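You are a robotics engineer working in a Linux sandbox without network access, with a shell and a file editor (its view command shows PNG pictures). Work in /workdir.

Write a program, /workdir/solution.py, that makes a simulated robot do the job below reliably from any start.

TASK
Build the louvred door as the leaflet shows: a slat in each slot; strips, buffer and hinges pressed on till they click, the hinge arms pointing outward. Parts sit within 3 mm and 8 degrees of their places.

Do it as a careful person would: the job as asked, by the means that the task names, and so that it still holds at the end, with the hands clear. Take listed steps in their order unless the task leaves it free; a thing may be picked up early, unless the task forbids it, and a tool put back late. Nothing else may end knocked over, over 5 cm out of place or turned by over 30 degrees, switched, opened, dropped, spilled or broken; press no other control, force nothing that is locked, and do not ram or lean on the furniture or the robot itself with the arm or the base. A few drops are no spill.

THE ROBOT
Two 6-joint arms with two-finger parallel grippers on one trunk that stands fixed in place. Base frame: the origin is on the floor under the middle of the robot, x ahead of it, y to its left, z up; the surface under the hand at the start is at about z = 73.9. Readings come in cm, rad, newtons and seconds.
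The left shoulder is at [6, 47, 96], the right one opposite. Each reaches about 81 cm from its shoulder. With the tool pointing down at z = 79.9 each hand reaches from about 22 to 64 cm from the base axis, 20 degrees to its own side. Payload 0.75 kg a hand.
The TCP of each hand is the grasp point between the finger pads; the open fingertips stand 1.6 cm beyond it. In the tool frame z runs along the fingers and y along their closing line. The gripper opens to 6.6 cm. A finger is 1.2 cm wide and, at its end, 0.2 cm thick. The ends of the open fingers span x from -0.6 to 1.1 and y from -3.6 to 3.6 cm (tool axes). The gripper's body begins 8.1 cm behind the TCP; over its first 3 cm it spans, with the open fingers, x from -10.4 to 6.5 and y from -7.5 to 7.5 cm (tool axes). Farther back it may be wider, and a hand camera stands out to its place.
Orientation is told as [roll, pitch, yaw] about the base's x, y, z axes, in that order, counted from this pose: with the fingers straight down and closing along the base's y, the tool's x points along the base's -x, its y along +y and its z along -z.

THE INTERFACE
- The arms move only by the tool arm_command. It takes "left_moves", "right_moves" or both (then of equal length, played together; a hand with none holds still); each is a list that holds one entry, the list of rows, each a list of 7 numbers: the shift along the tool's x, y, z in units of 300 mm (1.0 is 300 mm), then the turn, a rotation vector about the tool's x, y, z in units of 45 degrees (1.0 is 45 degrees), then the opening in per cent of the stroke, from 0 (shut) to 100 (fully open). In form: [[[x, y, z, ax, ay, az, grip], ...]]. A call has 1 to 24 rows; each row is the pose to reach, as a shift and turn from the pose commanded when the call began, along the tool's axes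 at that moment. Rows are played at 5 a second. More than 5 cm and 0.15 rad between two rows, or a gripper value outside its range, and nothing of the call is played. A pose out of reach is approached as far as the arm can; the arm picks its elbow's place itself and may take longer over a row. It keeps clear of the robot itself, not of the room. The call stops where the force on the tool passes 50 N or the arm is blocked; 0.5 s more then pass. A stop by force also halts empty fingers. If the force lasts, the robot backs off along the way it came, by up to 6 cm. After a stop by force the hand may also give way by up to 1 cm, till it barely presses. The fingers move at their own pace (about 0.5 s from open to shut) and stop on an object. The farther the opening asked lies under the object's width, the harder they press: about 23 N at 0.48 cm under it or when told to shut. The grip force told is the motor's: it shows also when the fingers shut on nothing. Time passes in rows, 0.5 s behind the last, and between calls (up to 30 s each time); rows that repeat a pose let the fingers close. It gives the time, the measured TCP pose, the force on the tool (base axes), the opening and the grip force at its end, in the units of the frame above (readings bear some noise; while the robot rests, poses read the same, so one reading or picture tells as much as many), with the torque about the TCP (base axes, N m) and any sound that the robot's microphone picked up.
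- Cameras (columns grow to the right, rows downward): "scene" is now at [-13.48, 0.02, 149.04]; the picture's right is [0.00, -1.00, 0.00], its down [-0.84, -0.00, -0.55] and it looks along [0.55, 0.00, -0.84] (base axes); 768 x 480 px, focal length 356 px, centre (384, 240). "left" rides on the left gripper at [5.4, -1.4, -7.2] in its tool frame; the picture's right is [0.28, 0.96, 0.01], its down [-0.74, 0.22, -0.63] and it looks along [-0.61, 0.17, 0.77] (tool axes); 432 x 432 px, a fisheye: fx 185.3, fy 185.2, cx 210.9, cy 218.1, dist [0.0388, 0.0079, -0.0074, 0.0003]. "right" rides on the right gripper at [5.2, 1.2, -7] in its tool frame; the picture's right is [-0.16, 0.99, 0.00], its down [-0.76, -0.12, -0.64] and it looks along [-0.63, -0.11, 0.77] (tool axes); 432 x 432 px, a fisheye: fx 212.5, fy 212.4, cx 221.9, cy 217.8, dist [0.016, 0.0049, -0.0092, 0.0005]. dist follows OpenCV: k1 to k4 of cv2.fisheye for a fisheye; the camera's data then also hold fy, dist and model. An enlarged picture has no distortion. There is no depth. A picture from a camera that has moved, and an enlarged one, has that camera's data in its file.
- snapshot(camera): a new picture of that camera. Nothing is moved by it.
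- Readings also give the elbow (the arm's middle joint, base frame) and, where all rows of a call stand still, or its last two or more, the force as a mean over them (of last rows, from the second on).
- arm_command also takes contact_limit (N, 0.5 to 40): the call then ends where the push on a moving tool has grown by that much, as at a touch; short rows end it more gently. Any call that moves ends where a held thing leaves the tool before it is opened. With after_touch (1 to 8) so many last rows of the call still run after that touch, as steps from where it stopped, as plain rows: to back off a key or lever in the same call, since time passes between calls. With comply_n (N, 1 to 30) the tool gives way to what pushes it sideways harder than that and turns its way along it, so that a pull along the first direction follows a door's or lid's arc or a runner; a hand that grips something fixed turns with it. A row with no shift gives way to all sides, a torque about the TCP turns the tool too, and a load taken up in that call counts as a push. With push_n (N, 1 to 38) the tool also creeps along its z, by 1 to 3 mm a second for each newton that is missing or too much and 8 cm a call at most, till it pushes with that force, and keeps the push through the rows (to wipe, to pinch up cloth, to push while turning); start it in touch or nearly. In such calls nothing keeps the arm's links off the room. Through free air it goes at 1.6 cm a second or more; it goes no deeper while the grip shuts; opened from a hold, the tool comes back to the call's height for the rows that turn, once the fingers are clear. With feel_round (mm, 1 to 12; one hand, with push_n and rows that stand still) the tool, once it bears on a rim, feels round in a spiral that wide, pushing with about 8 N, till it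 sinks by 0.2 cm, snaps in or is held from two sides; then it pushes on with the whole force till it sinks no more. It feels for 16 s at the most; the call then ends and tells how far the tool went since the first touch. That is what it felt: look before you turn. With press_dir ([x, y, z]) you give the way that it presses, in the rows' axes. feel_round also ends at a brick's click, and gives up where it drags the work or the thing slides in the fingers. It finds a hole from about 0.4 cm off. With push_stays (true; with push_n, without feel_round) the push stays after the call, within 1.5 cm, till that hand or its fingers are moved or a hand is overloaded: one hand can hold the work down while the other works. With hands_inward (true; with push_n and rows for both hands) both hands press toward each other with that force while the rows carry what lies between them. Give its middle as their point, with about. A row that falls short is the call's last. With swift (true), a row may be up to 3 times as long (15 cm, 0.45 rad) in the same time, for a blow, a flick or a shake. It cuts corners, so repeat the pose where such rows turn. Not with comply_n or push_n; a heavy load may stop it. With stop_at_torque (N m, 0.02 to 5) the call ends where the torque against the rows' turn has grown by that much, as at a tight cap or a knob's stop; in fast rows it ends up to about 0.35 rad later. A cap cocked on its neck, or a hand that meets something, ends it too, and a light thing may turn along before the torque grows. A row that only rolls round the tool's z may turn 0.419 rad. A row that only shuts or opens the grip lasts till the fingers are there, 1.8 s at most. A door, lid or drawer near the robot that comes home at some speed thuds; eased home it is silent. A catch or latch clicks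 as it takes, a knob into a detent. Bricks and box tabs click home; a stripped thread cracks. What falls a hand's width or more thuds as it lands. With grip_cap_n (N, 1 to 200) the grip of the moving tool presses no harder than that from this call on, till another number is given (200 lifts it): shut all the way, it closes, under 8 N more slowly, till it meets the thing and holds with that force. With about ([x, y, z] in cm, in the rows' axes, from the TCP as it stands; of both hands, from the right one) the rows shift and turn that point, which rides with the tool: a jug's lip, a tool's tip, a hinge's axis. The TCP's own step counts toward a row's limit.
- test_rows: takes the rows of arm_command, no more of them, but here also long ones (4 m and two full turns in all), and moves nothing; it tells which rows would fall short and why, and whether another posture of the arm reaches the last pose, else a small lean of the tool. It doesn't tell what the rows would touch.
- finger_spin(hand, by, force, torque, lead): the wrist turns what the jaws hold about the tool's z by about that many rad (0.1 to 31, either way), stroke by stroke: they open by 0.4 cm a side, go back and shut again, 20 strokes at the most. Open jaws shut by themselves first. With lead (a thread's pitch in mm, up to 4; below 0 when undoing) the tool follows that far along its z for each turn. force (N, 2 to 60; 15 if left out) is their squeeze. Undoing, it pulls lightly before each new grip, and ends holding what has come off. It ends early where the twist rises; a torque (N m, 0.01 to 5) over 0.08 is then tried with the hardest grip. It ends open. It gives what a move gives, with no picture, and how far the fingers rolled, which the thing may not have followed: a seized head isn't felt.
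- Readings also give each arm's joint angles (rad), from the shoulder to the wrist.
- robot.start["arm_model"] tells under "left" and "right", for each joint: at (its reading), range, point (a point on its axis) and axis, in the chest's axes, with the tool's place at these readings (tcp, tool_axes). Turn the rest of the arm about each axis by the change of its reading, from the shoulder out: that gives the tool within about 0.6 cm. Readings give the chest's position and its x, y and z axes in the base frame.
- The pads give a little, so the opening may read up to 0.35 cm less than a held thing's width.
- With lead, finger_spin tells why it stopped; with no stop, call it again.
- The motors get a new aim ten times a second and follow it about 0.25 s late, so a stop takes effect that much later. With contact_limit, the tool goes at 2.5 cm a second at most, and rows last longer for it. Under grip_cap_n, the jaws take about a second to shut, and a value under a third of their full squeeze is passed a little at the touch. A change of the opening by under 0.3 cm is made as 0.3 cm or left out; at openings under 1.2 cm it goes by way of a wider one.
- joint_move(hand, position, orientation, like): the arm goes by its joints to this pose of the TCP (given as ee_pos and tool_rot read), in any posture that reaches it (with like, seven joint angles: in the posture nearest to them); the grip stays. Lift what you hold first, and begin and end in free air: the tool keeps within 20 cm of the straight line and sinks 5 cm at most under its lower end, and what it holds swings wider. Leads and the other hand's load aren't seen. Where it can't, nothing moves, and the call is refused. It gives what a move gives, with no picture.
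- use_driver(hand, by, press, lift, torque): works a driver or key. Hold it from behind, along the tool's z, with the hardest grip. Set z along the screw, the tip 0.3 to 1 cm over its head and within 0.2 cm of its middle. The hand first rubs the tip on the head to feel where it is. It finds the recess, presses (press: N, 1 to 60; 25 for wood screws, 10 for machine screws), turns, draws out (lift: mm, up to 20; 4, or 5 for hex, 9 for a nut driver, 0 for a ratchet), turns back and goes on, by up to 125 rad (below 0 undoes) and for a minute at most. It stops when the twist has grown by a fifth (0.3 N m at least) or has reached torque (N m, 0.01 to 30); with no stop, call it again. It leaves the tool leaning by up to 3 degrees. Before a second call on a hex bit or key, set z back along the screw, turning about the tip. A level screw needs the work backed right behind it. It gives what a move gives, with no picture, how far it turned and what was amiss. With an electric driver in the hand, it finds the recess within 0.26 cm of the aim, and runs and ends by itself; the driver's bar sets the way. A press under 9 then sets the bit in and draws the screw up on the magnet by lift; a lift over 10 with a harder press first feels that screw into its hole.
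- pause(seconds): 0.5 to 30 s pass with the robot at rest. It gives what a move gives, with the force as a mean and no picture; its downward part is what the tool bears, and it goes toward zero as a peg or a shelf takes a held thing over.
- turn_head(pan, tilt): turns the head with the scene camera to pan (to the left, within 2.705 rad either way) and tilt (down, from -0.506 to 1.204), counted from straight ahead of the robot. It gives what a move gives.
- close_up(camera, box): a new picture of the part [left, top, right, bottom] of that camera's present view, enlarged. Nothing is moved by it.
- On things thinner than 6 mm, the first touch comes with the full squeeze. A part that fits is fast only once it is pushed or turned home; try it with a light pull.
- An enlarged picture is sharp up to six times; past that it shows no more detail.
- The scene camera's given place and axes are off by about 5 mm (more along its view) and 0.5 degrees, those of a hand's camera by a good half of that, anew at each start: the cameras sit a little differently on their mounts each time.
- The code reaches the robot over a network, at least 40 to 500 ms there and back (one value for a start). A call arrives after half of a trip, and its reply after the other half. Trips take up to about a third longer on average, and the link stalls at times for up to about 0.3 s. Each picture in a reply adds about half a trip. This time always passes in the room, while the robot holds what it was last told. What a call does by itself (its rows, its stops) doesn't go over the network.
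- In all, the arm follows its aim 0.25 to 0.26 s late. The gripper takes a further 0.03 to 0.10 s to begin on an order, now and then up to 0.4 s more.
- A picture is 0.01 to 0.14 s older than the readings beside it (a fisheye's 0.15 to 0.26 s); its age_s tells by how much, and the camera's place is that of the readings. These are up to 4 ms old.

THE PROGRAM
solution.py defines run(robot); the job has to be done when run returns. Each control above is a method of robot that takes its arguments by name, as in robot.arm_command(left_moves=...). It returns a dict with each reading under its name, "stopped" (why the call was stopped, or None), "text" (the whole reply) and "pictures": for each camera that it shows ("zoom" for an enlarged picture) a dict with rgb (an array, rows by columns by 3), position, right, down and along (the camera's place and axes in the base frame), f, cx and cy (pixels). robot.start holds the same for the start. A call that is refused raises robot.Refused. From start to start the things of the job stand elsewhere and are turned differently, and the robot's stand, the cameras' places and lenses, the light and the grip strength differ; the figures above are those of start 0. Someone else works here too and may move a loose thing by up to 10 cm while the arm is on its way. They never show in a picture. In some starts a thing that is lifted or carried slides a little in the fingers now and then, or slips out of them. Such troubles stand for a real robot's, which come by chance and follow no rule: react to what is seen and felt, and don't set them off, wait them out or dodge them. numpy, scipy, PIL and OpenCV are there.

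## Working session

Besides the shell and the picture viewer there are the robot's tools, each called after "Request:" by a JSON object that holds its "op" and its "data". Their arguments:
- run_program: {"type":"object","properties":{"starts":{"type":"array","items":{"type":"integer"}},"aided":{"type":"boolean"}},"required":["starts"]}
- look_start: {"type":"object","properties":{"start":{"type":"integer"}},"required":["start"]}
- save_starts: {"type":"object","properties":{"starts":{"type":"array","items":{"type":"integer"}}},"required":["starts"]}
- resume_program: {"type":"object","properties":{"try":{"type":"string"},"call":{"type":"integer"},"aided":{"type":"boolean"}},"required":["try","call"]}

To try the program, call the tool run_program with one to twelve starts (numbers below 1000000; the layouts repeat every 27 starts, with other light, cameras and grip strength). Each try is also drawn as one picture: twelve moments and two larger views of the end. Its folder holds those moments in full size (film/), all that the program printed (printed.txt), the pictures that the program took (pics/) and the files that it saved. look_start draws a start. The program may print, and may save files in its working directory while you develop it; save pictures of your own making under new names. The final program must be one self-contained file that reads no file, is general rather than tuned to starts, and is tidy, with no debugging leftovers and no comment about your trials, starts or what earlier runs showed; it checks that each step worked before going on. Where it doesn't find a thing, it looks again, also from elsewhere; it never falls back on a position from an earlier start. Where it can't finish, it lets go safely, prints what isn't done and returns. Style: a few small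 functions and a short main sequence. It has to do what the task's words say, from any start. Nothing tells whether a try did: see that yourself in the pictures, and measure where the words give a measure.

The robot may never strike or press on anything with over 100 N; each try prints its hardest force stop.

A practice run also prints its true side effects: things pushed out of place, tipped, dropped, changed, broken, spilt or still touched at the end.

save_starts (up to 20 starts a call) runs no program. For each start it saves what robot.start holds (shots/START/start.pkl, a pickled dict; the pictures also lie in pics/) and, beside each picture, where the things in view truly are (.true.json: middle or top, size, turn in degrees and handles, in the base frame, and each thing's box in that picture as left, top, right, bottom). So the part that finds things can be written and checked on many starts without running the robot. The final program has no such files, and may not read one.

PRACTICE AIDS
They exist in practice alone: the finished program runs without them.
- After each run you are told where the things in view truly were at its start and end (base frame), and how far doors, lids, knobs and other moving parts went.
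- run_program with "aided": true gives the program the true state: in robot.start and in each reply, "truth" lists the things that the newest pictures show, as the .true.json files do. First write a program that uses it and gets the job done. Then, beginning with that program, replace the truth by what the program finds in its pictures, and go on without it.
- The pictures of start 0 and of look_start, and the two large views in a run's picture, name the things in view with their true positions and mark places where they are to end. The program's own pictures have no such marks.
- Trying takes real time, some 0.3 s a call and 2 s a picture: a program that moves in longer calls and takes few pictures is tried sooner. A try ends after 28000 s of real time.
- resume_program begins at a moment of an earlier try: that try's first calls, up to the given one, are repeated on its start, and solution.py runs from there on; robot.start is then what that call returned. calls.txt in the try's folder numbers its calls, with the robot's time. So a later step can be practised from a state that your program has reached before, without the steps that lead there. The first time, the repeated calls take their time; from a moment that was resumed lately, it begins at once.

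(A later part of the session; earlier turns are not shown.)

```bash
cd /workdir && cat src/f_plan.py src/z_main.py dev.py build.py ed.py lg.sh
```

```text
# ---------------------------------------------------------------- grasps and their choice

HAND_OVER_COST = 3.0
AWKWARD_COST = 18.0
SPARE = 1.4
Pick = collections.namedtuple("Pick", "cost arm grasp width skew")


class Kind:
    """A kind of part. Its grasps are tool poses in the part's frame, by [symmetry, grasp]."""

    def __init__(self, name, count, shape, scale, symmetries, holds):
        self.name, self.count, self.shape, self.symmetries = name, count, shape.scaled(scale), np.array(symmetries)
        found = []
        for (point, R, width, cost), flip in itertools.product(holds, (90, -90)[:1 + (len(symmetries) == 1)]):
            grasp = pose(np.multiply(point, scale)) @ R @ turn(Z * flip * DEG) @ TOOL_DOWN @ pose(-PINCH)
            if gap(self.shape, gripper_shape(round(width * scale + 1, 1)), grasp) > 0.3:
                found.append((grasp, round(width * scale, 1), cost))
        grasps, self.widths, self.costs = map(np.array, zip(*found))
        self.grasps = self.symmetries[:, None] @ grasps

    def for_grasps(self, function):
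        """function(grasps, their width) for all grasps."""
        values = np.zeros(self.grasps.shape[:2])
        for width in np.unique(self.widths):
            values[:, self.widths == width] = function(self.grasps[:, self.widths == width], width)
        return values

    def swap_costs(self, held, held_width):
        """What it costs to take the part by each grasp from a hand that holds it so; each hand is open in its turn."""
        def room(grasps, width):
            least = np.full(grasps.shape[:2], np.inf)
            for widths in ((held_width, width), (held_width, width + SPARE), (held_width + SPARE, width)):
                if (free := least > 0.35).any():
                    giver, taker = (gripper_shape(round(w, 1)) for w in widths)
                    least[free] = np.minimum(least[free], gap(giver, taker, inv(held) @ grasps[free]))
            return least

        rooms = self.for_grasps(room)
        return np.where(rooms > 0.35, HAND_OVER_COST + 1.3 / rooms.clip(0.35), np.inf)

    def swaps(self):
        return np.array([self.swap_costs(*held).min(0) for held in zip(self.grasps[0], self.widths)])


def holds(across, width, points, pitches, cost=0.0):
    """Pinches across one of a part's axes, pitched about it; off the middle or leaning, they cost more."""
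    R = {"x": pose(), "y": turn(Z * np.pi / 2), "z": turn(-Y * np.pi / 2)}[across]
    return [(p, R @ turn(X * a * DEG), width, cost + p[1] ** 2 / 20 + 0.8 * np.sin(a * DEG) ** 2)
            for p in points for a in pitches]


def kinds_of_kit(scale):
    leans, all_round = (-52, -45, -30, -15, 0, 15, 30, 45, 52), range(-165, 181, 15)
    halves = [turn(axis * np.pi) for axis in (0 * Z, Z, X, Y)]
    slat = (holds("x", 0.6, [(0, y, 0.8) for y in (-5, -2.5, 0, 2.5, 5)], leans)
            + holds("z", 3.2, [(0.2, y, 0) for y in (-2.5, 0, 2.5)], leans[2:-2], 1.0))
    strip = [hold for lean in leans + (180,) for hold in holds(
        "x", 1.45, [(0, y, 1.05 + 0.15 * abs(np.sin(lean * DEG))) for y in (-11, -8, -5, -2.5, 0, 2.5, 5, 8, 11)], [lean])]
    hinge = (holds("x", 1.56, [(0, y, 2.2) for y in (0, 1.3, 2.6, 3.9)], all_round)
             + holds("x", 2.56, [(0, 0, -0.7)], (-150, 150, 180), 0.5)
             + holds("y", 2.56, [(0, 0, -0.6)], (-150, 150, 180), 0.5)
             + holds("y", 5.4, [(0, 1.95, 2.2)], leans, 1.5))
    buffer = (holds("x", 1.6, [(0, 0, 0.75)], all_round) + holds("x", 1.0, [(0, 0, -0.8)], all_round, 0.5)
              + holds("z", 2.9, [(0.1, 0, 0.35)], (0,), 1.5))
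    return {"slat": Kind("slat", 8, SLAT, scale, halves, slat),
            "strip": Kind("strip", 2, STRIP, scale, halves[:2], strip),
            "hinge": Kind("hinge", 2, HINGE, scale, halves[:1], hinge),
            "buffer": Kind("buffer", 1, BUFFER, scale, [turn(Z * a * DEG) for a in all_round], buffer)}


def seats(scale):
    """The places of the parts in the frame, in the leaflet's order."""
    def at(x, y, z=0):
        return pose(np.array([x, y, z]) * scale)

    return ([("slat", at(10.5 - SLOT_PITCH * k, 0, -1.5) @ turn(Y * SLOT_LEAN)) for k in range(8)]
            + [("strip", at(0, y) @ turn(Z * np.pi / 2)) for y in (-7.8, 7.8)]
            + [("hinge", at(x, 10.3)) for x in (-10.5, 10.5)] + [("buffer", at(0, -10.3))])


def backed(T, way):
    """Poses moved by a vector, or each by its own."""
    T = T.copy()
    T[..., :3, 3] += way
    return T


def reach_costs(cell, arm, hands, way, width, but):
    """What it costs to bring the hand to each pose from the side that way points to. To graze something costs much."""
    margin = np.minimum(arm.margin(hands), arm.margin(backed(hands, 4 * way)))
    room = np.full(margin.shape, -np.inf)
    room[margin > 0.03] = cell.room(arm, gripper_shape(round(width, 1)), hands[margin > 0.03], but)
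    tight = 0.3 / room.clip(0.05) + (room < 0.05) * (AWKWARD_COST - 50 * room.clip(-1))
    stretch = (1.1 - arm.ik(hands)[..., 2]).clip(0)
    return np.where(room > -0.25, 0.15 / margin.clip(0.03) + tight + 4 * stretch ** 2, np.inf)


def seat_costs(cell, arm, part, seat, grasps, width):
    """A slat is let go before it is home, and is held by its faces for that, so that no finger is under it."""
    slat = part.kind.name == "slat"
    goal = cell.frame.pose @ seat @ shift(z=1.0 if slat else 0.15)
    return reach_costs(cell, arm, goal @ grasps, goal[:3, 2], width + 0.3, [part]) + (np.inf if slat and width > 1 else 0)


def pick_costs(cell, arm, part, skew):
    def costs(grasps, width):
        hands = part.pose @ grasps @ skew
        return reach_costs(cell, arm, hands, Z, min(width + SPARE, STROKE), [part]) + 6 * hands[..., 2, 1] ** 2

    return part.kind.for_grasps(costs)


def choose_pick(cell, part, to_go, tries=60):
    """The best way to pick a part up; where it is hard to get at, the hand is skewed against the grasp."""
    skews, costs, later = [], [], np.array([[cell.varied(to_go[arm])] for arm in cell.arms])
    for attempt in range(tries):
        angles = RANDOM.uniform(-1, 1, 3) * [0.4, 0.15, 0.4] * min(1, 4 * attempt / tries)
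        skews.append(pose(PINCH) @ turn(angles) @ pose(-PINCH))
        costs.append([pick_costs(cell, arm, part, skews[-1]) for arm in cell.arms] + later + 12 * size(angles[::2]))
        if np.min(costs) <= later.min() + 12 + attempt / 6:
            break
    attempt, side, symmetry, index = np.unravel_index(np.argmin(costs), np.shape(costs))
    log("pick", cell.arms[side].name, gname(part.kind, index), np.min(costs), attempt, twist(skews[attempt])[3:])
    return Pick(np.min(costs), cell.arms[side], part.kind.grasps[symmetry, index], part.kind.widths[index], skews[attempt])


def costs_to_go(cell, part, seat):
    """For each arm and grasp, what it costs from there to seat the part, hand-overs included."""
    kind = part.kind
    direct = {arm: kind.for_grasps(functools.partial(seat_costs, cell, arm, part, seat)).min(0) + 2 * kind.costs
              for arm in cell.arms}
    costs = direct
    for _ in range(3):
        costs = {arm: np.minimum(direct[arm], kind.costs + (kind.swaps + costs[cell.other(arm)]).min(1))
                 for arm in cell.arms}
    return costs


def cheapest(costs, complaint):
    """The index of the least cost."""
    if not np.isfinite(costs).any():
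        raise Failed(complaint)
    return np.unravel_index(np.argmin(costs), np.shape(costs))


# ---------------------------------------------------------------- the job

def prepare(cell):
    """Finds the door frame, from another side if need be, then calibrates on it and finds the parts."""
    for pan, tilt in ((0, 0.88), (0, 0.9), (0.06, 0.95), (-0.06, 0.82)):
        cell.robot.call("turn_head", pan=pan, tilt=tilt)
        try:
            find_frame(cell, look_over(cell))
            cell.fixtures = backdrop(cell)
            calibrate(cell)
            cell.kinds = kinds_of_kit(cell.scale)
            return survey(cell)
        except Failed as mishap:
            reason = mishap
            failed(cell, mishap)
    raise Lost(reason)


def mount(cell, name, seat):
    """Fills one seat, with a fresh look at the bench after each mishap."""
    part, cell.mishaps = None, 0
    checkpoint(cell, name)
    while not part or part.holder is not cell.frame:
        try:
            if cell.mishaps:
                recover(cell, part)
            part = next_part(cell, cell.kinds[name])
            (slot_in if name == "slat" else press_on)(cell, part, seat)
            part.holder, part.place = cell.frame, seat
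        except Failed as mishap:
            failed(cell, mishap)
            cell.mishaps += 1
            if cell.mishaps == 8:
                raise Lost(mishap) from None


def clear_hands(cell):
    """Lays down what is still held, and takes the hands away."""
    for part in cell.held_by(*cell.arms):
        with contextlib.suppress(Failed):
            put_down(cell, part)
    with contextlib.suppress(Failed):
        retreat(cell)


def report(cell):
    done = collections.Counter(part.name for part in cell.held_by(cell.frame))
    left = collections.Counter(name for name, _ in seats(cell.scale)) - done
    print("Not done: " + ", ".join(f"{count} x {name}" for name, count in left.items()) if left else "The door is built.")


def run(robot):
    cell = Cell(robot)
    try:
        prepare(cell)
        for name, seat in seats(cell.scale):
            mount(cell, name, seat)
    except Lost as reason:
        print(f"Stopped: {reason}.")
    clear_hands(cell)
    report(cell)
import sys,pickle,time,glob,json,os
os.environ['OPENBLAS_NUM_THREADS']='1'
sys.path.insert(0,'/workdir')
for _f in sorted(glob.glob('/workdir/src/*.py')): exec(compile(open(_f).read(),_f,'exec'))
from mont import mont
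np.set_printoptions(precision=3,suppress=True,linewidth=170)
def draw(view,scene,k=2,crop=None,pad=25,cols=((255,0,0),(0,255,0),(255,0,255),(0,255,255),(255,255,0))):
    im=cv2.resize(view.rgb,None,fx=k,fy=k,interpolation=cv2.INTER_CUBIC); box=None
    for j,(sh,T) in enumerate(scene):
        if not len(sh.samples): continue
        P,al,_=view.edges(sh,T,scene)
        if not len(P): continue
        uv,n=view.place(T,P,al)
        for p in (uv+.5)*k-.5: cv2.circle(im,(int(p[0]*16),int(p[1]*16)),12,cols[j%5],-1,cv2.LINE_AA,4)
        if crop==j: box=(np.r_[uv.min(0)-pad,uv.max(0)+pad].clip(0)*k).astype(int)
    return im if box is None else im[box[1]:box[3],box[0]:box[2]]
def scaled(s): return np.diag([s,s,s,1.])
def rectify(view,T,xs,ys,res=40,grid=1.0):
    gx,gy=np.meshgrid(np.arange(xs[0],xs[1],1/res),np.arange(ys[1],ys[0],-1/res))
    im=view.read(view.rgb,view.project(apply(T,np.dstack([gx,gy,0*gx])))).copy()
    if grid:
        for x in np.arange(np.ceil(xs[0]),xs[1],grid):
            u=int(round((x-xs[0])*res)); cv2.putText(im,'%g'%x,(u-5,12),0,.38,(255,0,0),1)
            for y in np.arange(np.ceil(ys[0]),ys[1],grid):
                v=int(round((ys[1]-y)*res)); cv2.drawMarker(im,(u,v),(255,0,0),cv2.MARKER_CROSS,4)
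                if x==np.ceil(xs[0]): cv2.putText(im,'%g'%y,(0,v-2),0,.38,(255,0,0),1)
    return im
def data(s): return pickle.load(open(glob.glob(f'/workdir/runs/00[789]_start{s}/data.pkl')[0],'rb'))
def true_scale(D):
    t=[t for t in D['truth'] if t['name']=='door frame'][0]; return (t['size'][0]+t['size'][1])/57.6,t['foot_top_z'][0]
LOG=[sys.stdout]; CALLS=[0]
def log(*a): print('%4d'%CALLS[0],*[round(float(v),2) if isinstance(v,(float,np.floating)) else v for v in a],flush=True,file=LOG[0])
_n=[0]
def show(fit,tag,k=2):
    ims=[draw(v,sc,k if v.dist is not None else 1.8) for v,sc in zip(fit.views,fit.scenes(fit.x))]
    _n[0]+=1; h=max(i.shape[0] for i in ims)
    cv2.imwrite(f'f{CALLS[0]:04d}_{tag}.jpg',np.hstack([np.pad(i,((0,h-i.shape[0]),(0,0),(0,0))) for i in ims])[...,::-1])
def truth_of(tr,name): return [t for t in tr if t['name']==name]
def _gs(v): return {k:x for k,x in v.__dict__.items() if k not in('tone','paints','segments','_distances')}
def _ss(v,d): v.__dict__.update(d,_distances=None,tone=cv2.GaussianBlur(np.log(d['rgb'].astype(np.float32)+40),(0,0),.8))
View.__getstate__,View.__setstate__=_gs,_ss
Controls.__getstate__=lambda c:dict(clicks=c.clicks)
def save_cell(cell,name): pickle.dump(cell,open(name,'wb'))
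def load_cell(robot,name):
    cell=pickle.load(open(name,'rb')); cell.robot.robot=robot
    return cell
KEEP={'wide','bad','about','instrip','inhinge','inbuffer'}
def keep(cell,tag,*a): tag in KEEP and save_cell((cell,*a),f'k{CALLS[0]:04d}_{tag}.pkl')
def tally(fit):
    L=fit.labels
    return ' | '.join(' '.join('%d/%d'%(fit.hits[m].sum(),m.sum()) for i in range(len(fit.views)) for m in [(L[:,0]==i)&(L[:,1]==j)])+' w%d'%(100*fit.worst_match(j)) for j in np.unique(L[:,1]))
def aided_start(robot):
    cell=Cell(robot)
    for arm in cell.arms: park(cell,arm)
    robot.turn_head(pan=0,tilt=0.88)
    r=robot.snapshot(camera='scene'); cell.overview=View(r['pictures']['scene']); cell.truth=r['truth']
    t=truth_of(r['truth'],'door frame')[0]; k=cell.scale=(t['size'][0]+t['size'][1])/57.6
    log('true',t,k)
    cell.frame=Thing('frame',FRAME.scaled(k),shift(*t['centre'][:2],t['foot_top_z'][0]+3.4*k)@turn(Z*t['yaw']*DEG))
    cell.fixtures.append(Thing(Shape(1).box((66,80),(-30,30),(74,102)),pose()))
    calibrate(cell); cell.fixtures.pop()
    return cell
def truth_parts(cell,tr):
    k=cell.scale; K=cell.kinds; out=[]
    sl=np.array([t['centre'] for t in truth_of(tr,'louvre slat')]); rack=truth_of(tr,'slat rack') or [dict(yaw=np.arctan2(*(sl[-1]-sl[0])[1::-1])/DEG)]
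    for t in tr:
        C=pose(t['centre']);Yw=turn(Z*t['yaw']*DEG)
        if t['name']=='louvre slat': out.append(Thing(K['slat'].shape,C@turn(Z*rack[0]['yaw']*DEG),K['slat']))
        if t['name']=='cover strip': out.append(Thing(K['strip'].shape,C@Yw@turn(Z*np.pi/2)@shift(z=-.8*k),K['strip']))
        if t['name']=='door hinge': out.append(Thing(K['hinge'].shape,C@Yw@turn(-X*min(t['tilt'],38)*DEG)@shift(0,-1.73*k,-.88*k),K['hinge']))
        if t['name']=='door buffer': out.append(Thing(K['buffer'].shape,C@Yw@turn(X*np.pi/2)@shift(z=-.35*k),K['buffer']))
        if t['name'] in('hinge holder','slat rack'):
            a,b,c=np.array(t['size'])/2
            if t['tilt'] in range(45,135): a,c=c,a
            cell.fixtures.append(Thing(Shape().box((-a,a),(-b,b),(-c,c)),C@Yw))
    return out
class Dummy:
    def __init__(s,start): s.start=start
def offline_cell(s):
    cell=Cell(Dummy(pickle.load(open(f'/workdir/shots/{s}/start.pkl','rb'))))
    tr=json.load(open(glob.glob(f'/workdir/shots/{s}/pics/*scene.true.json')[0]))['things']
    t=truth_of(tr,'door frame')[0]; k=cell.scale=(t['size'][0]+t['size'][1])/57.6; cell.table=t['foot_top_z'][0]
    cell.frame=Thing('frame',FRAME.scaled(k),shift(*t['centre'][:2],t['foot_top_z'][0]+3.4*k)@turn(Z*t['yaw']*DEG))
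    for a in cell.arms: a.read=a.ik(shift(24,54*a.side,110)@TOOL_DOWN)
    cell.kinds=kinds_of_kit(k); cell.parts=truth_parts(cell,tr); cell.truth=tr
    return cell
def gname(kind,j):
    g=kind.grasps[0,j]; p=apply(g,PINCH); z=g[:3,2]
    return 'w%.1f at %s z%s x%s'%(kind.widths[j],p.round(1),z.round(1),g[:3,0].round(1))
TRACE=[]
def trace(arm):
    r=arm.reply; n=arm.name
    TRACE.append((n,arm.command.copy(),arm.read.copy(),r.get(n+'_mean force',r[n+'_contact_force']),r[n+'_moment'],r['clock']))
    extra=[l for l in r['text'].split('\n') if not l.startswith(('left','right','clock','chest','head','stops so far'))]
    if extra: log('   TEXT',extra,[k for k in r if not k.startswith(('left','right','st','text','c','head','truth','pic'))])
def force(arm): return np.array(arm.reply.get(arm.name+'_mean force',arm.reply[arm.name+'_contact_force']))
def true_in_frame(cell,name):
    tr=cell.robot.snapshot(camera='scene')['truth']; t=truth_of(tr,'door frame')[0]; k=cell.scale
    F=shift(*t['centre'][:2],t['foot_top_z'][0]+3.4*k)@turn(Z*t['yaw']*DEG)
    log('TRUE frame',t['centre'],t['yaw'],[(p.round(1).tolist(),u['tilt']) for u in truth_of(tr,name) for p in [apply(inv(F),np.array(u['centre']))/k] if abs(p[0])<17 and abs(p[1])<13])
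class Fake:
    """offline robot: zooms are put together from stored pictures"""
    def __init__(s,D,pics=None):
        s.D=D; s.start=D['start']; s.n=0
        s.pics=pics if pics is not None else D['tiles']+[p[1] if isinstance(p,tuple) else p for p in D['parts']]
    def snapshot(s,camera): return {'pictures':{'scene':s.D['scene']}}
    def close_up(s,camera,box):
        s.n+=1; p=dict(s.D['scene']); k=768/(box[2]-box[0])
        p.update(f=p['f']*k,cx=(p['cx']-box[0])*k,cy=(p['cy']-box[1])*k)
        u,v=np.meshgrid(np.arange(768)+.5,np.arange(480)+.5); x,y=(u-p['cx'])/p['f'],(v-p['cy'])/p['f']; out=None
        for q in [s.D['scene']]+sorted(s.pics,key=lambda q:q['f']):
            U,V=(x*q['f']+q['cx']-.5).astype(np.float32),(y*q['f']+q['cy']-.5).astype(np.float32); h,w=q['rgb'].shape[:2]
            a=(np.minimum(np.minimum(U,w-1-U),np.minimum(V,h-1-V))/12).clip(0,1)[...,None]
            if out is not None and not a.any(): continue
            src=q['rgb'] if q['f']<1.3*p['f'] else cv2.GaussianBlur(q['rgb'],(0,0),.4*q['f']/p['f'])
            im=cv2.remap(src,U,V,cv2.INTER_CUBIC,borderMode=cv2.BORDER_REPLICATE).astype(np.float32)
            out=im if out is None else out*(1-a)+im*a
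        p['rgb']=out.astype(np.uint8); return {'pictures':{'zoom':p}}
TN=dict(frame='door frame',racked='louvre slat',slat='louvre slat',strip='cover strip',hinge='door hinge',buffer='door buffer',holder='hinge holder')
def fake_cell(s):
    D=data(s); cell=Cell(Fake(D)); cell.truth=D['truth']
    for a in cell.arms: a.read=a.ik(shift(24,54*a.side,110)@TOOL_DOWN)
    o=cell.overview=View(D['scene']); k,z=cell.scale,cell.table=true_scale(D); t=truth_of(D['truth'],'door frame')[0]
    F=shift(*t['centre'][:2],z+3.4*k)@turn(Z*t['yaw']*DEG); cell.frame=Thing('frame',FRAME.scaled(k),F); v=cell.zoom(apply(F,FRAME.skin*1.2))
    fix=lambda x:o.told@untwist(x)@inv(o.told)
    f=Fit([v],lambda x:[[(cell.frame.shape,inv(fix(x)@v.told)@F)]],SCENE_CAMERA_ERROR).search().refine()
    cell.camera_fix=fix(f.x); o.eye=cell.camera_fix@o.told
    return cell

def show_things(cell,views,tag,things=None):
    views=views if isinstance(views,list) else [views]; ims=[]
    for v in views:
        ims.append(draw(v,[(t.shape if things is None or t in things else t.bulk,inv(v.eye)@t.pose) for t in cell.things()],1 if v.size[0]>800 else 2 if v.dist is not None else 1.8))
    _n[0]+=1; h=max(i.shape[0] for i in ims)
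    cv2.imwrite(f'f{CALLS[0]:04d}_{tag}.jpg',np.hstack([np.pad(i,((0,h-i.shape[0]),(0,0),(0,0))) for i in ims])[...,::-1])
def failed(cell,e):
    log('FAILED',e); print(CALLS[0],'FAILED',str(e)[:110])
    if cell.robot.robot.truth: log('   truth',[(t['name'][-6:],t['centre'],t['yaw'],t['tilt']) for t in cell.robot.robot.truth if t['name'] in TN.values()])
class Counting:
    def __init__(s,robot): s.r=robot; s.start=robot.start; s.Refused=robot.Refused; s.truth=None
    def __getattr__(s,n):
        def call(**k):
            CALLS[0]+=1; r=getattr(s.r,n)(**k)
            if r.get('truth') and r.get('pictures'): s.truth=r['truth']
            return r
        return call
def checkpoint(cell,name): save_cell(cell,f'cell{CALLS[0]}.pkl'); log('=====',name,len(cell.held_by(cell.frame)))
def dev_run(robot,resume=None,call=0,count=13):
    robot=Counting(robot); LOG[0]=open('log.txt','w'); t=time.time(); CALLS[0]=call
    if not resume: run(robot)
    else:
        cell=load_cell(robot,f'/workdir/runs/{resume}/cell{call}.pkl'); cell.mishaps=0
        try:
            for name,seat in seats(cell.scale)[len(cell.held_by(cell.frame)):][:count]: mount(cell,name,seat)
        except Lost as e: print('LOST',e); log('LOST',e)
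        clear_hands(cell); report(cell)
    print('real %d cpu %d'%(time.time()-t,time.process_time()))
"""src/*.py -> final.py without the development calls"""
import glob,re,sys
s='\n\n\n'.join(open(f).read().strip('\n') for f in sorted(glob.glob('/workdir/src/*.py')))+'\n'
s='\n'.join(l for l in s.split('\n') if not re.match(r'\s*(log|show|show_things|trace|keep|failed|checkpoint)\(',l))
s=s.replace(', tag="")',')').replace(', tag)',')')
s=re.sub(r', "(pick|lifted|meet|taken|hover|in|seated)"\)',')',s)
compile(s,'final','exec'); open('/workdir/final.py','w').write(s); print(s.count('\n'),'lines')
import symtable,builtins
top=symtable.symtable(s,'f','exec'); known={x.get_name() for x in top.get_symbols() if x.is_assigned() or x.is_imported()}; used=set()
def walk(t):
    for x in t.get_symbols():
        if x.is_global() and x.is_referenced(): used.add(x.get_name())
    for c in t.get_children(): walk(c)
walk(top); print('undefined',used-known-set(dir(builtins)),'unused',known-used)
def sub(f,*pairs):
    f='/workdir/'+f; s=open(f).read()
    for a,b in zip(pairs[::2],pairs[1::2]):
        assert s.count(a)==1,(s.count(a),a)
        s=s.replace(a,b)
    open(f,'w').write(s)
def setdef(f,name,new):
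    """replace a def/class (at any indent) by new text"""
    import re
    f='/workdir/'+f; L=open(f).read().split('\n')
    i=[k for k,l in enumerate(L) if re.match(r'\s*(def|class) '+name+r'[\(:]',l)]; assert len(i)==1,(name,i); i=i[0]
    ind=len(L[i])-len(L[i].lstrip()); j=i+1
    while j<len(L) and (not L[j].strip() or len(L[j])-len(L[j].lstrip())>ind): j+=1
    while not L[j-1].strip(): j-=1
    if not new:
        while j<len(L)-1 and not L[j].strip(): j+=1
    L[i:j]=new.strip('\n').split('\n') if new else []
    open(f,'w').write('\n'.join(L))
# lg.sh RUN from to [width]
awk -v a=$2 -v b=$3 '$1>=a && $1<=b' runs/$1/log.txt | grep -v "  truth" | sed -E 's/ +/ /g; s/\b0\.([0-9])/.\1/g; s/\[ /[/g' | cut -c1-${4:-170}
```

```bash
cd /workdir && cat src/g_find.py
```

```text
# ---------------------------------------------------------------- finding things

# A thing's paint, how long its straight edges show, how it may rest (its direction that points down, and its height
# over the bench), and the least likeness at which it counts as found.
Look = collections.namedtuple("Look", "paint lengths rests least")
HINGE_DOWNS = [-Z, (0, 0.62, -0.78), (0.3, 0.57, -0.77), (-0.3, 0.57, -0.77), (0.86, 0, 0.5), (-0.86, 0, 0.5), Z, (0, -1, 0.2)]
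LOOKS = {
    "frame": Look("white", (8, 40), [(-Z, 0)], 0.4),
    "holder": Look("wood", (5, 31), [(-Z, 0), (X, 0)], 0.66),
    "racked slat": Look("lit blue", (4, 18), [(-Z, 0.8)], 0.62),
    "slat": Look("blue", (4, 20), [(X, 0)], 0.5),
    "strip": Look("white", (6, 36), [(-Z, 0), (X, 0), (Z, 0)], 0.58),
    "hinge": Look("steel", (1.2, 7), [(down, 0) for down in HINGE_DOWNS] + [(-Z, 0.55)], 0.5),
    "buffer": Look("grey", (0.5, 3.2), [(X, 0)], 0.33),
}
FOUND_PLAY = np.array([0.4, 0.4, 0.1, 0.03, 0.03, 0.06])
CLOSE_PLAY = np.array([0.4, 0.4, 0.3, 0.09, 0.09, 0.06])


def surface(samples, depth=0.0):
    """The places of edge samples on the rounded surface, or that deep under it."""
    return samples[:, :3] + (samples[:, 12:13] - depth) * unit(samples[:, 6:9] + samples[:, 9:12])


def spots(shape, paint):
    """Points just inside a shape, where its paint shows."""
    rims = shape.samples[size(shape.samples[:, 6:9] - shape.samples[:, 9:12]) > 0.1]
    if paint == "lit blue":
        rims = rims[rims[:, 2] > rims[:, 2].max() - 0.05]
    return surface(rims[np.linspace(0, len(rims) - 1, 24).astype(int)], 0.25)


def guesses(view, shape, down, level, segments):
    """Poses of a shape resting at a level, such that one of its long edges runs along one of the segments."""
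    R = Rotation.align_vectors(-Z, down)[0].as_matrix()
    P, along = surface(shape.samples) @ R.T, shape.samples[:, 3:6] @ R.T
    _, line, count = np.unique(np.c_[np.cross(P, along), along].round(2), axis=0, return_inverse=True, return_counts=True)
    usable = np.flatnonzero((count[line] > 0.6 * count.max()) & (np.abs(along[:, 2]) < 0.8))
    i, j = (index.ravel() for index in np.meshgrid(np.arange(len(segments)), usable[::len(usable) // 250 + 1]))
    points = view.ground(segments.mean(1)[i], level + P[j, 2] - np.min(shape.skin @ R[2]))
    plane = np.cross(*view.rays(segments).swapaxes(0, 1))[i]
    heading = np.arctan2(plane[:, 1], plane[:, 0]) - np.arctan2(along[j, 1], along[j, 0])
    swing = np.arccos(np.clip(-plane[:, 2] * along[j, 2] / size(plane[:, :2]) / size(along[j, :2]), -1, 1))
    j, points = np.r_[j, j], np.r_[points, points]
    poses = np.tile(np.eye(4), (len(j), 1, 1))
    poses[:, :3, :3] = Rotation.from_rotvec(np.outer(np.r_[heading + swing, heading - swing], Z)).as_matrix() @ R
    poses[:, :3, 3] = points - np.einsum("nij,nj->ni", poses[:, :3, :3], surface(shape.samples)[j])
    sight = np.einsum("nij,ni->nj", poses[:, :3, :3], view.eye[:3, 3] - points)
    return poses[np.sum(sight * shape.samples[j, 6:9], 1) * np.sum(sight * shape.samples[j, 9:12], 1) < 0]


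def painted(view, shape, paint, poses, unseen, trust=0.0):
    """How well the colours suit a shape at each of these poses; unseen(points) tells which points don't count."""
    T = inv(view.eye) @ poses
    points = apply(T, spots(shape, paint))
    seen = ~unseen(points.reshape(-1, 3)).reshape(points.shape[:2]) + 1e-6
    share = np.average(view.at(view.paints[paint], view.project(points)), 1, seen)
    share = trust + (share - trust) * (3 * seen.mean(1)).clip(0, 1)
    if not len(shape.dots):
        return share
    tone = np.average(view.at(view.tone, view.project(points)).mean(2), 1, seen)
    dots = apply(T, shape.dots)
    black = ((tone[:, None] - view.at(view.tone, view.project(dots)).mean(2)) / 0.2).clip(0, 1)
    black[unseen(dots.reshape(-1, 3)).reshape(black.shape)] = 0.7
    facing = (4 * -np.sum(T[:, :3, 2] * unit(T[:, :3, 3]), 1) + 4 * (paint == "grey")).clip(0, 1)
    return share * (0.9 + facing * (0.5 * black.mean(1) - 0.4))


def edged(view, paint, uv, normals, rim, tolerance):
    """How well the picture bears out each edge sample; beyond an outline, the paint should end."""
    beyond = rim * view.at(view.paints[paint], uv + 4 * normals)
    return (1 - (0.2 if paint in ("steel", "wood") else 0.6) * beyond) / (1 + (view.edge_distance(uv, normals) / tolerance) ** 2)


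def outlined(view, shape, paint, poses, covered):
    """How well the edges suit a shape at each of these poses; covered ones count a little against it."""
    samples = shape.samples[RANDOM.permutation(len(shape.samples))[:160]]
    T = inv(view.eye) @ poses
    f1, f2 = (inv(T)[:, :3, 3] @ n.T - np.sum(n * samples[:, :3], 1) for n in (samples[:, 6:9], samples[:, 9:12]))
    i, j = np.nonzero((f1 * f2 < 0) | ((f1 > 0) & (samples[:, 13] > 0)))
    uv, ahead, inside = (view.project(np.einsum("nij,nj->ni", T[i, :3, :3], P[j]) + T[i, :3, 3])
                         for P in (surface(samples), surface(samples) + 0.01 * samples[:, 3:6], surface(samples, 0.1)))
    normals = unit(ahead - uv)[:, ::-1] * [1, -1]
    normals[np.sum(normals * (inside - uv), 1) > 0] *= -1
    borne = edged(view, paint, uv, normals, f1[i, j] * f2[i, j] < 0, 2.5)
    seen = ~view.at(covered, uv) & view.shows(uv)
    return np.bincount(i, borne * seen, len(T)) / (np.bincount(i, 0.4 + 0.6 * seen, len(T)) + 1)


def rating(view, shape, paint, poses, covered, most=6000):
    """Colours and edges together; only the poses with the best colours are rated."""
    colours = painted(view, shape, paint, poses, lambda P: view.at(covered, view.project(P)))
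    good, scores = np.argsort(-colours)[:min(most, np.sum(colours > 0.3))], np.zeros(len(poses))
    scores[good] = colours[good] * outlined(view, shape, paint, poses[good], covered)
    return scores


def breed(kind, views, poses, vary):
    """The pose of a part that suits the views best, bred from these; vary(poses, k) gives changed ones."""
    masks, paint = [view.covered(view.bodies) for view in views], LOOKS[kind.name].paint
    for k in np.geomspace(1, 0.1, 8):
        scores = sum(rating(view, kind.shape, paint, poses, mask, 1500) for view, mask in zip(views, masks))
        best = poses[np.argsort(-scores)[:30]]
        poses = np.r_[best, vary(best.repeat(10, 0), k)]
    return best[0]


def evidence(cell, thing, view):
    """How well a view's colours suit a thing where it is taken to be, how well each edge sample does, and how many are hidden."""
    others = scene_of(other for other in cell.things() if other is not thing) + view.bodies
    unseen = functools.partial(hidden, scene=[(shape, inv(view.eye) @ T) for shape, T in others])
    paint, T = LOOKS[thing.name].paint, inv(view.eye) @ thing.pose
    P, along, rim = view.edges(thing.shape, T)
    seen = ~unseen(apply(T, P))
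    colours = painted(view, thing.shape, paint, thing.pose[None], lambda P: unseen(P) | ~view.shows(view.project(P)), 0.6)
    return colours[0], edged(view, paint, *view.place(T, P[seen], along[seen]), rim[seen], 2.0), np.sum(~seen)


def likeness(cell, thing, views):
    """All that in one figure (0 to 1); what is hidden counts a little against the thing."""
    found = [evidence(cell, thing, view) for view in views]
    expected = 3 + sum(len(edges) + 0.2 * unseen / len(views) for _, edges, unseen in found)
    return sum(colours * edges.sum() for colours, edges, _ in found) / expected


def proposals(cell, view, name, shape, rests, known, area):
    """Rated poses of a thing in an area of a view, away from the known things."""
    paint, (shortest, longest), _, _ = LOOKS[name]
    covered, ends = view.covered(scene_of(known)), view.ground(view.segments, cell.table + 1.5)
    middles, lengths = ends.mean(1)[:, :2], size(ends[:, 0] - ends[:, 1])
    keep = (lengths > shortest) & (lengths < longest) & np.all(middles.clip(*area) == middles, 1)
    keep &= ~view.at(covered, view.segments.mean(1))
    keep &= ~hidden(apply(inv(view.eye), ends.mean(1)), [(body, inv(view.eye) @ T) for body, T in view.bodies])
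    poses, scores = np.zeros((0, 4, 4)), np.zeros(0)
    for down, level in rests * bool(keep.any()):
        more = guesses(view, shape, down, cell.table + level, view.segments[keep])
        rated = rating(view, shape, paint, more, covered, min(6000, 48000 // len(rests)))
        poses, scores = np.r_[poses, more[rated > 0.1]], np.r_[scores, rated[rated > 0.1]]
    return poses, scores


def candidates(cell, view, name, shape, count, known, area=WORK_AREA):
    """The likeliest of them for a thing that rests on the bench, each unlike the others."""
    poses, scores = proposals(cell, view, name, shape, LOOKS[name].rests, known, area)
    points, best = apply(poses, shape.skin.mean(0)[None])[:, 0], []
    while len(best) < count and np.any(scores > 0.1):
        i = np.argmax(scores)
        best.append(Thing(name, shape, poses[i]))
        apart = size(points - points[i])
        axes = np.sum(poses[:, :3, :3] * poses[i, :3, :3], 1)
        alike = axes[:, 2] > 0.9 if name == "buffer" else (axes if name in ("hinge", "frame") else np.abs(axes)).min(1) > 0.97
        scores = scores * np.where(apart < 2.5, np.where(alike & (apart < 0.15 * LOOKS[name].lengths[1]), 0, 0.9), 1)
    return best


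def sift(cell, things, views, count, play):
    """Fits each of the things to the views and gives up to count that are borne out, the best first."""
    rated, found = [], []
    for thing in things:
        thing.place = thing.nudged(untwist(cell.fit({thing: play}, views, live=False).refine().x))
        rated.append((likeness(cell, thing, views), thing))
    for score, thing in sorted(rated, key=lambda pair: -pair[0]):
        uv = views[0].pixels(apply(thing.pose, spots(thing.shape, LOOKS[thing.name].paint)))
        if score > LOOKS[thing.name].least and views[0].at(views[0].covered(scene_of(found)), uv).mean() < 0.4:
            found.append(thing)
    log("find", things and things[0].name, count, [("*" if t in found else "") + "%d" % (100 * s) for s, t in sorted(rated, key=lambda p: -p[0])[:count + 3]], *[t.pose[:3, 3].round(1) for t in found[:3]])
    return found[:count]


def find(cell, view, name, shape, count):
    """Up to count more things of a kind that the panorama shows."""
    things = candidates(cell, view, name, shape, count + 10, cell.things())
    return sift(cell, things, [view], count, FOUND_PLAY)


def tumbled(cell, kind, views, area):
    """Likely poses of a part that may lean on something or lie on top of it."""
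    def free(poses):
        return poses[cell.room(cell.arms[0], kind.shape, poses) > -0.25]

    def vary(poses, k):
        return free(poses @ scatter(k * np.r_[0.6, 0.6, 0.6, 0.6 / levers], len(poses)))

    levers = np.array([size(np.cross(kind.shape.skin, axis)).max() for axis in (X, Y, Z)])
    for view in views:
        rests = [(down + RANDOM.normal(0, tilt, 3) * [1, min(1, 3 / levers[0]), 1], level)
                 for down, _ in LOOKS[kind.name].rests[:4] for tilt in (0, 0.3, 0.6, 1.5, 3)
                 for level in np.array([0, 1.7, FRAME_HEIGHT]) * cell.scale]
        poses, scores = proposals(cell, view, kind.name, kind.shape, rests, [cell.trunk], area)
        poses = free(poses[np.argsort(-scores)[:5000]])
        if len(poses):
            yield Thing(kind.name, kind.shape, breed(kind, views, poses, vary))


def backdrop(cell):
    """The leaflets and the wall, as blocks that begin where the bench is last seen."""
    view, blocks = cell.overview, []
    ways = np.array([turn(Z * a)[:3, 0] for a in np.arange(-48, 48.1, 0.5) * DEG])
    grid = np.r_[view.eye[:2, 3], cell.table] + ways[:, None] * np.arange(125, 50, -0.5)[:, None]
    tones = view.at(view.tone, view.pixels(grid))
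    white = np.median(view.at(view.tone, view.pixels(apply(cell.frame.pose, spots(cell.frame.shape, "white")))), 0)
    bench = size(hue(tones - view.bench)) < size(hue(tones - white))
    bench |= view.at(view.covered(scene_of(cell.things()), 1), view.pixels(grid))
    bench[:, -8:] = True
    labels = ndimage.label(ndimage.binary_opening(bench, np.ones((3, 3))))[0]
    feet = ndimage.median_filter(np.argmax(labels == labels[0, -1], 1), 11)
    rim = cv2.approxPolyDP(grid[np.arange(len(grid)), feet, :2].astype(np.float32), 1.5, False)[:, 0]
    rim = np.c_[rim, np.full(len(rim), cell.table)]
    for a, b in zip(rim, rim[1:]):
        away = np.cross(unit(b - a), Z)
        if away @ unit((a + b) / 2 - np.r_[view.eye[:2, 3], cell.table]) > 0.6:
            foot = np.array([a, b, b + 20 * away, a + 20 * away])
            blocks.append(Thing("backdrop", Shape(1).solid(foot, foot + 30 * Z + 7 * away), pose()))
    return blocks


def find_frame(cell, view):
    """Finds the door frame; the first time, its size too."""
    shapes = [cell.frame.shape] if cell.frame else [FRAME.scaled(k) for k in (0.92, 0.96, 1, 1.04, 1.08, 1.12)]
    fits = []
    for shape in shapes:
        for guess in candidates(cell, view, "frame", shape, 4 if cell.frame else 2, [cell.trunk]):
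            def place(x, T=guess.place):
                return pose(x[:3]) @ T @ turn(Z * x[3])

            fit = Fit([view], lambda x: [[(shape, inv(view.eye) @ place(x) @ scaling(1 + x[4]))]],
                      [0.6, 0.6, 0.01, 0.03, 0.001 if cell.frame else 0.02]).search().refine()
            fits.append((fit.match(0), place(fit.x), (1 + fit.x[4]) * shape.skin.max() / FRAME.skin.max()))
    match, place, scale = max(fits, key=lambda entry: entry[0], default=(0, None, None))
    log("frame", sorted(round(float(f[0]), 2) for f in fits), scale)
    if match < LOOKS["frame"].least:
        raise Failed("the door frame is not to be seen")
    if not cell.frame:
        cell.scale, cell.frame = scale, Thing("frame", FRAME.scaled(scale), place)
    cell.frame.place = place


def look_over(cell):
    """The panorama, with the arms out of the way."""
    park(cell, *cell.arms)
    cell.overview = cell.scene_view(cell.robot.snapshot("scene"))
    return cell.panorama()


def missing(cell, kind):
    return kind.count - sum(part.kind is kind for part in cell.parts)


def enlist(cell, kind, parts, doubtful):
    for part in parts:
        part.kind, part.doubtful = kind, doubtful
    cell.parts += parts


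def survey(cell):
    """Finds the loose things anew with the scene camera; their old places and the runners-up are kept as leads."""
    view, slat = look_over(cell), cell.kinds["slat"]
    find_frame(cell, view)
    cell.leads = cell.held_by(None) + cell.leads
    cell.parts, cell.fixtures = [part for part in cell.parts if part.holder], []
    racked = find(cell, view, "racked slat", slat.shape, missing(cell, slat))
    enlist(cell, slat, racked, False)
    cell.fixtures += [Thing("rack", RACK_BAY.scaled(cell.scale), part.place) for part in racked]
    cell.fixtures += backdrop(cell)
    for name, kind in cell.kinds.items():
        if count := missing(cell, kind):
            found = find(cell, view, name, kind.shape, count + 2)
            enlist(cell, kind, found[:count], True)
            cell.leads += found[count:]
    cell.fixtures += find(cell, view, "holder", HOLDER.scaled(cell.scale), 1)
    show_things(cell, view, "survey")


def look_about(cell, kind, point, reach, lead, anyhow):
    """Looks for a part about a point, with the scene camera and with a hand's camera from two sides."""
    park(cell, *cell.arms)
    area = point[:2] + [[-reach], [reach]]
    views = [cell.zoom(rectangle(*area.T, point[2]))]
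    arm, hands = max(((arm, vantages(cell, arm, point, 11 + reach / 2)) for arm in cell.arms), key=lambda pair: len(pair[1]))
    ways = unit(apply(hands, arm.mount[None, :3, 3])[:, 0] - point)
    for _ in range(min(2, len(hands))):
        apart = np.min([size(ways - unit(view.eye[:3, 3] - point)) for view in views], 0)
        travel(cell, arm, hands[np.argmax(apart.clip(0, 0.7) + 1.5 * ways[:, 2])])
        views.insert(0, cell.hand_view(arm))
    keep(cell, "about", views, kind.name, area)
    known, things = [thing for thing in cell.things() if thing.name != "holder"], [Thing(kind.name, kind.shape, lead)]
    for view in views:
        things += candidates(cell, view, kind.name, kind.shape, 10, known, area)
    found = sift(cell, things, views, 1, CLOSE_PLAY)
    if anyhow:
        found = sift(cell, found + list(tumbled(cell, kind, views, area)), views, 1, CLOSE_PLAY)
    enlist(cell, kind, found, False)
    show_things(cell, views, "about", found)
    return found[0] if found else None


def hunt(cell, kind, lead):
    """Looks for a part under the place where one was last seen or suspected."""
    return look_about(cell, kind, np.r_[lead[:2, 3], cell.table + 1], 16, lead, True)


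def known_part(cell, kind):
    """A part of this kind that is in a hand, or whose place is sure or proves right from near by."""
    def rank(part):
        return not part.holder, part.doubtful, size(part.pose[:3, 3] - cell.frame.pose[:3, 3])

    for part in sorted((part for part in cell.held_by(*cell.arms, None) if part.kind is kind), key=rank):
        if not part.doubtful:
            return part
        cell.parts.remove(part)
        if found := look_about(cell, kind, part.skin.mean(0), size(part.shape.skin).max() + 2, part.pose, False):
            return found
    return None


def next_part(cell, kind):
    """A part of this kind; if need be, the leads are followed and then the whole bench is searched."""
    part = known_part(cell, kind)
    if not part:
        survey(cell)
        part = known_part(cell, kind)
    places = [lead.pose for lead in cell.leads if lead.shape is kind.shape]
    places += [shift(x, y) for y in (-24, -48, 0, 24, 48) for x in (42, 62, 22)]
    while places and not part:
        part = hunt(cell, kind, places[0])
        places = [place for place in places if size(place[:2, 3] - places[0][:2, 3]) > 7]
    if not part:
        raise Lost(f"a {kind.name} is nowhere to be seen")
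    return part
```

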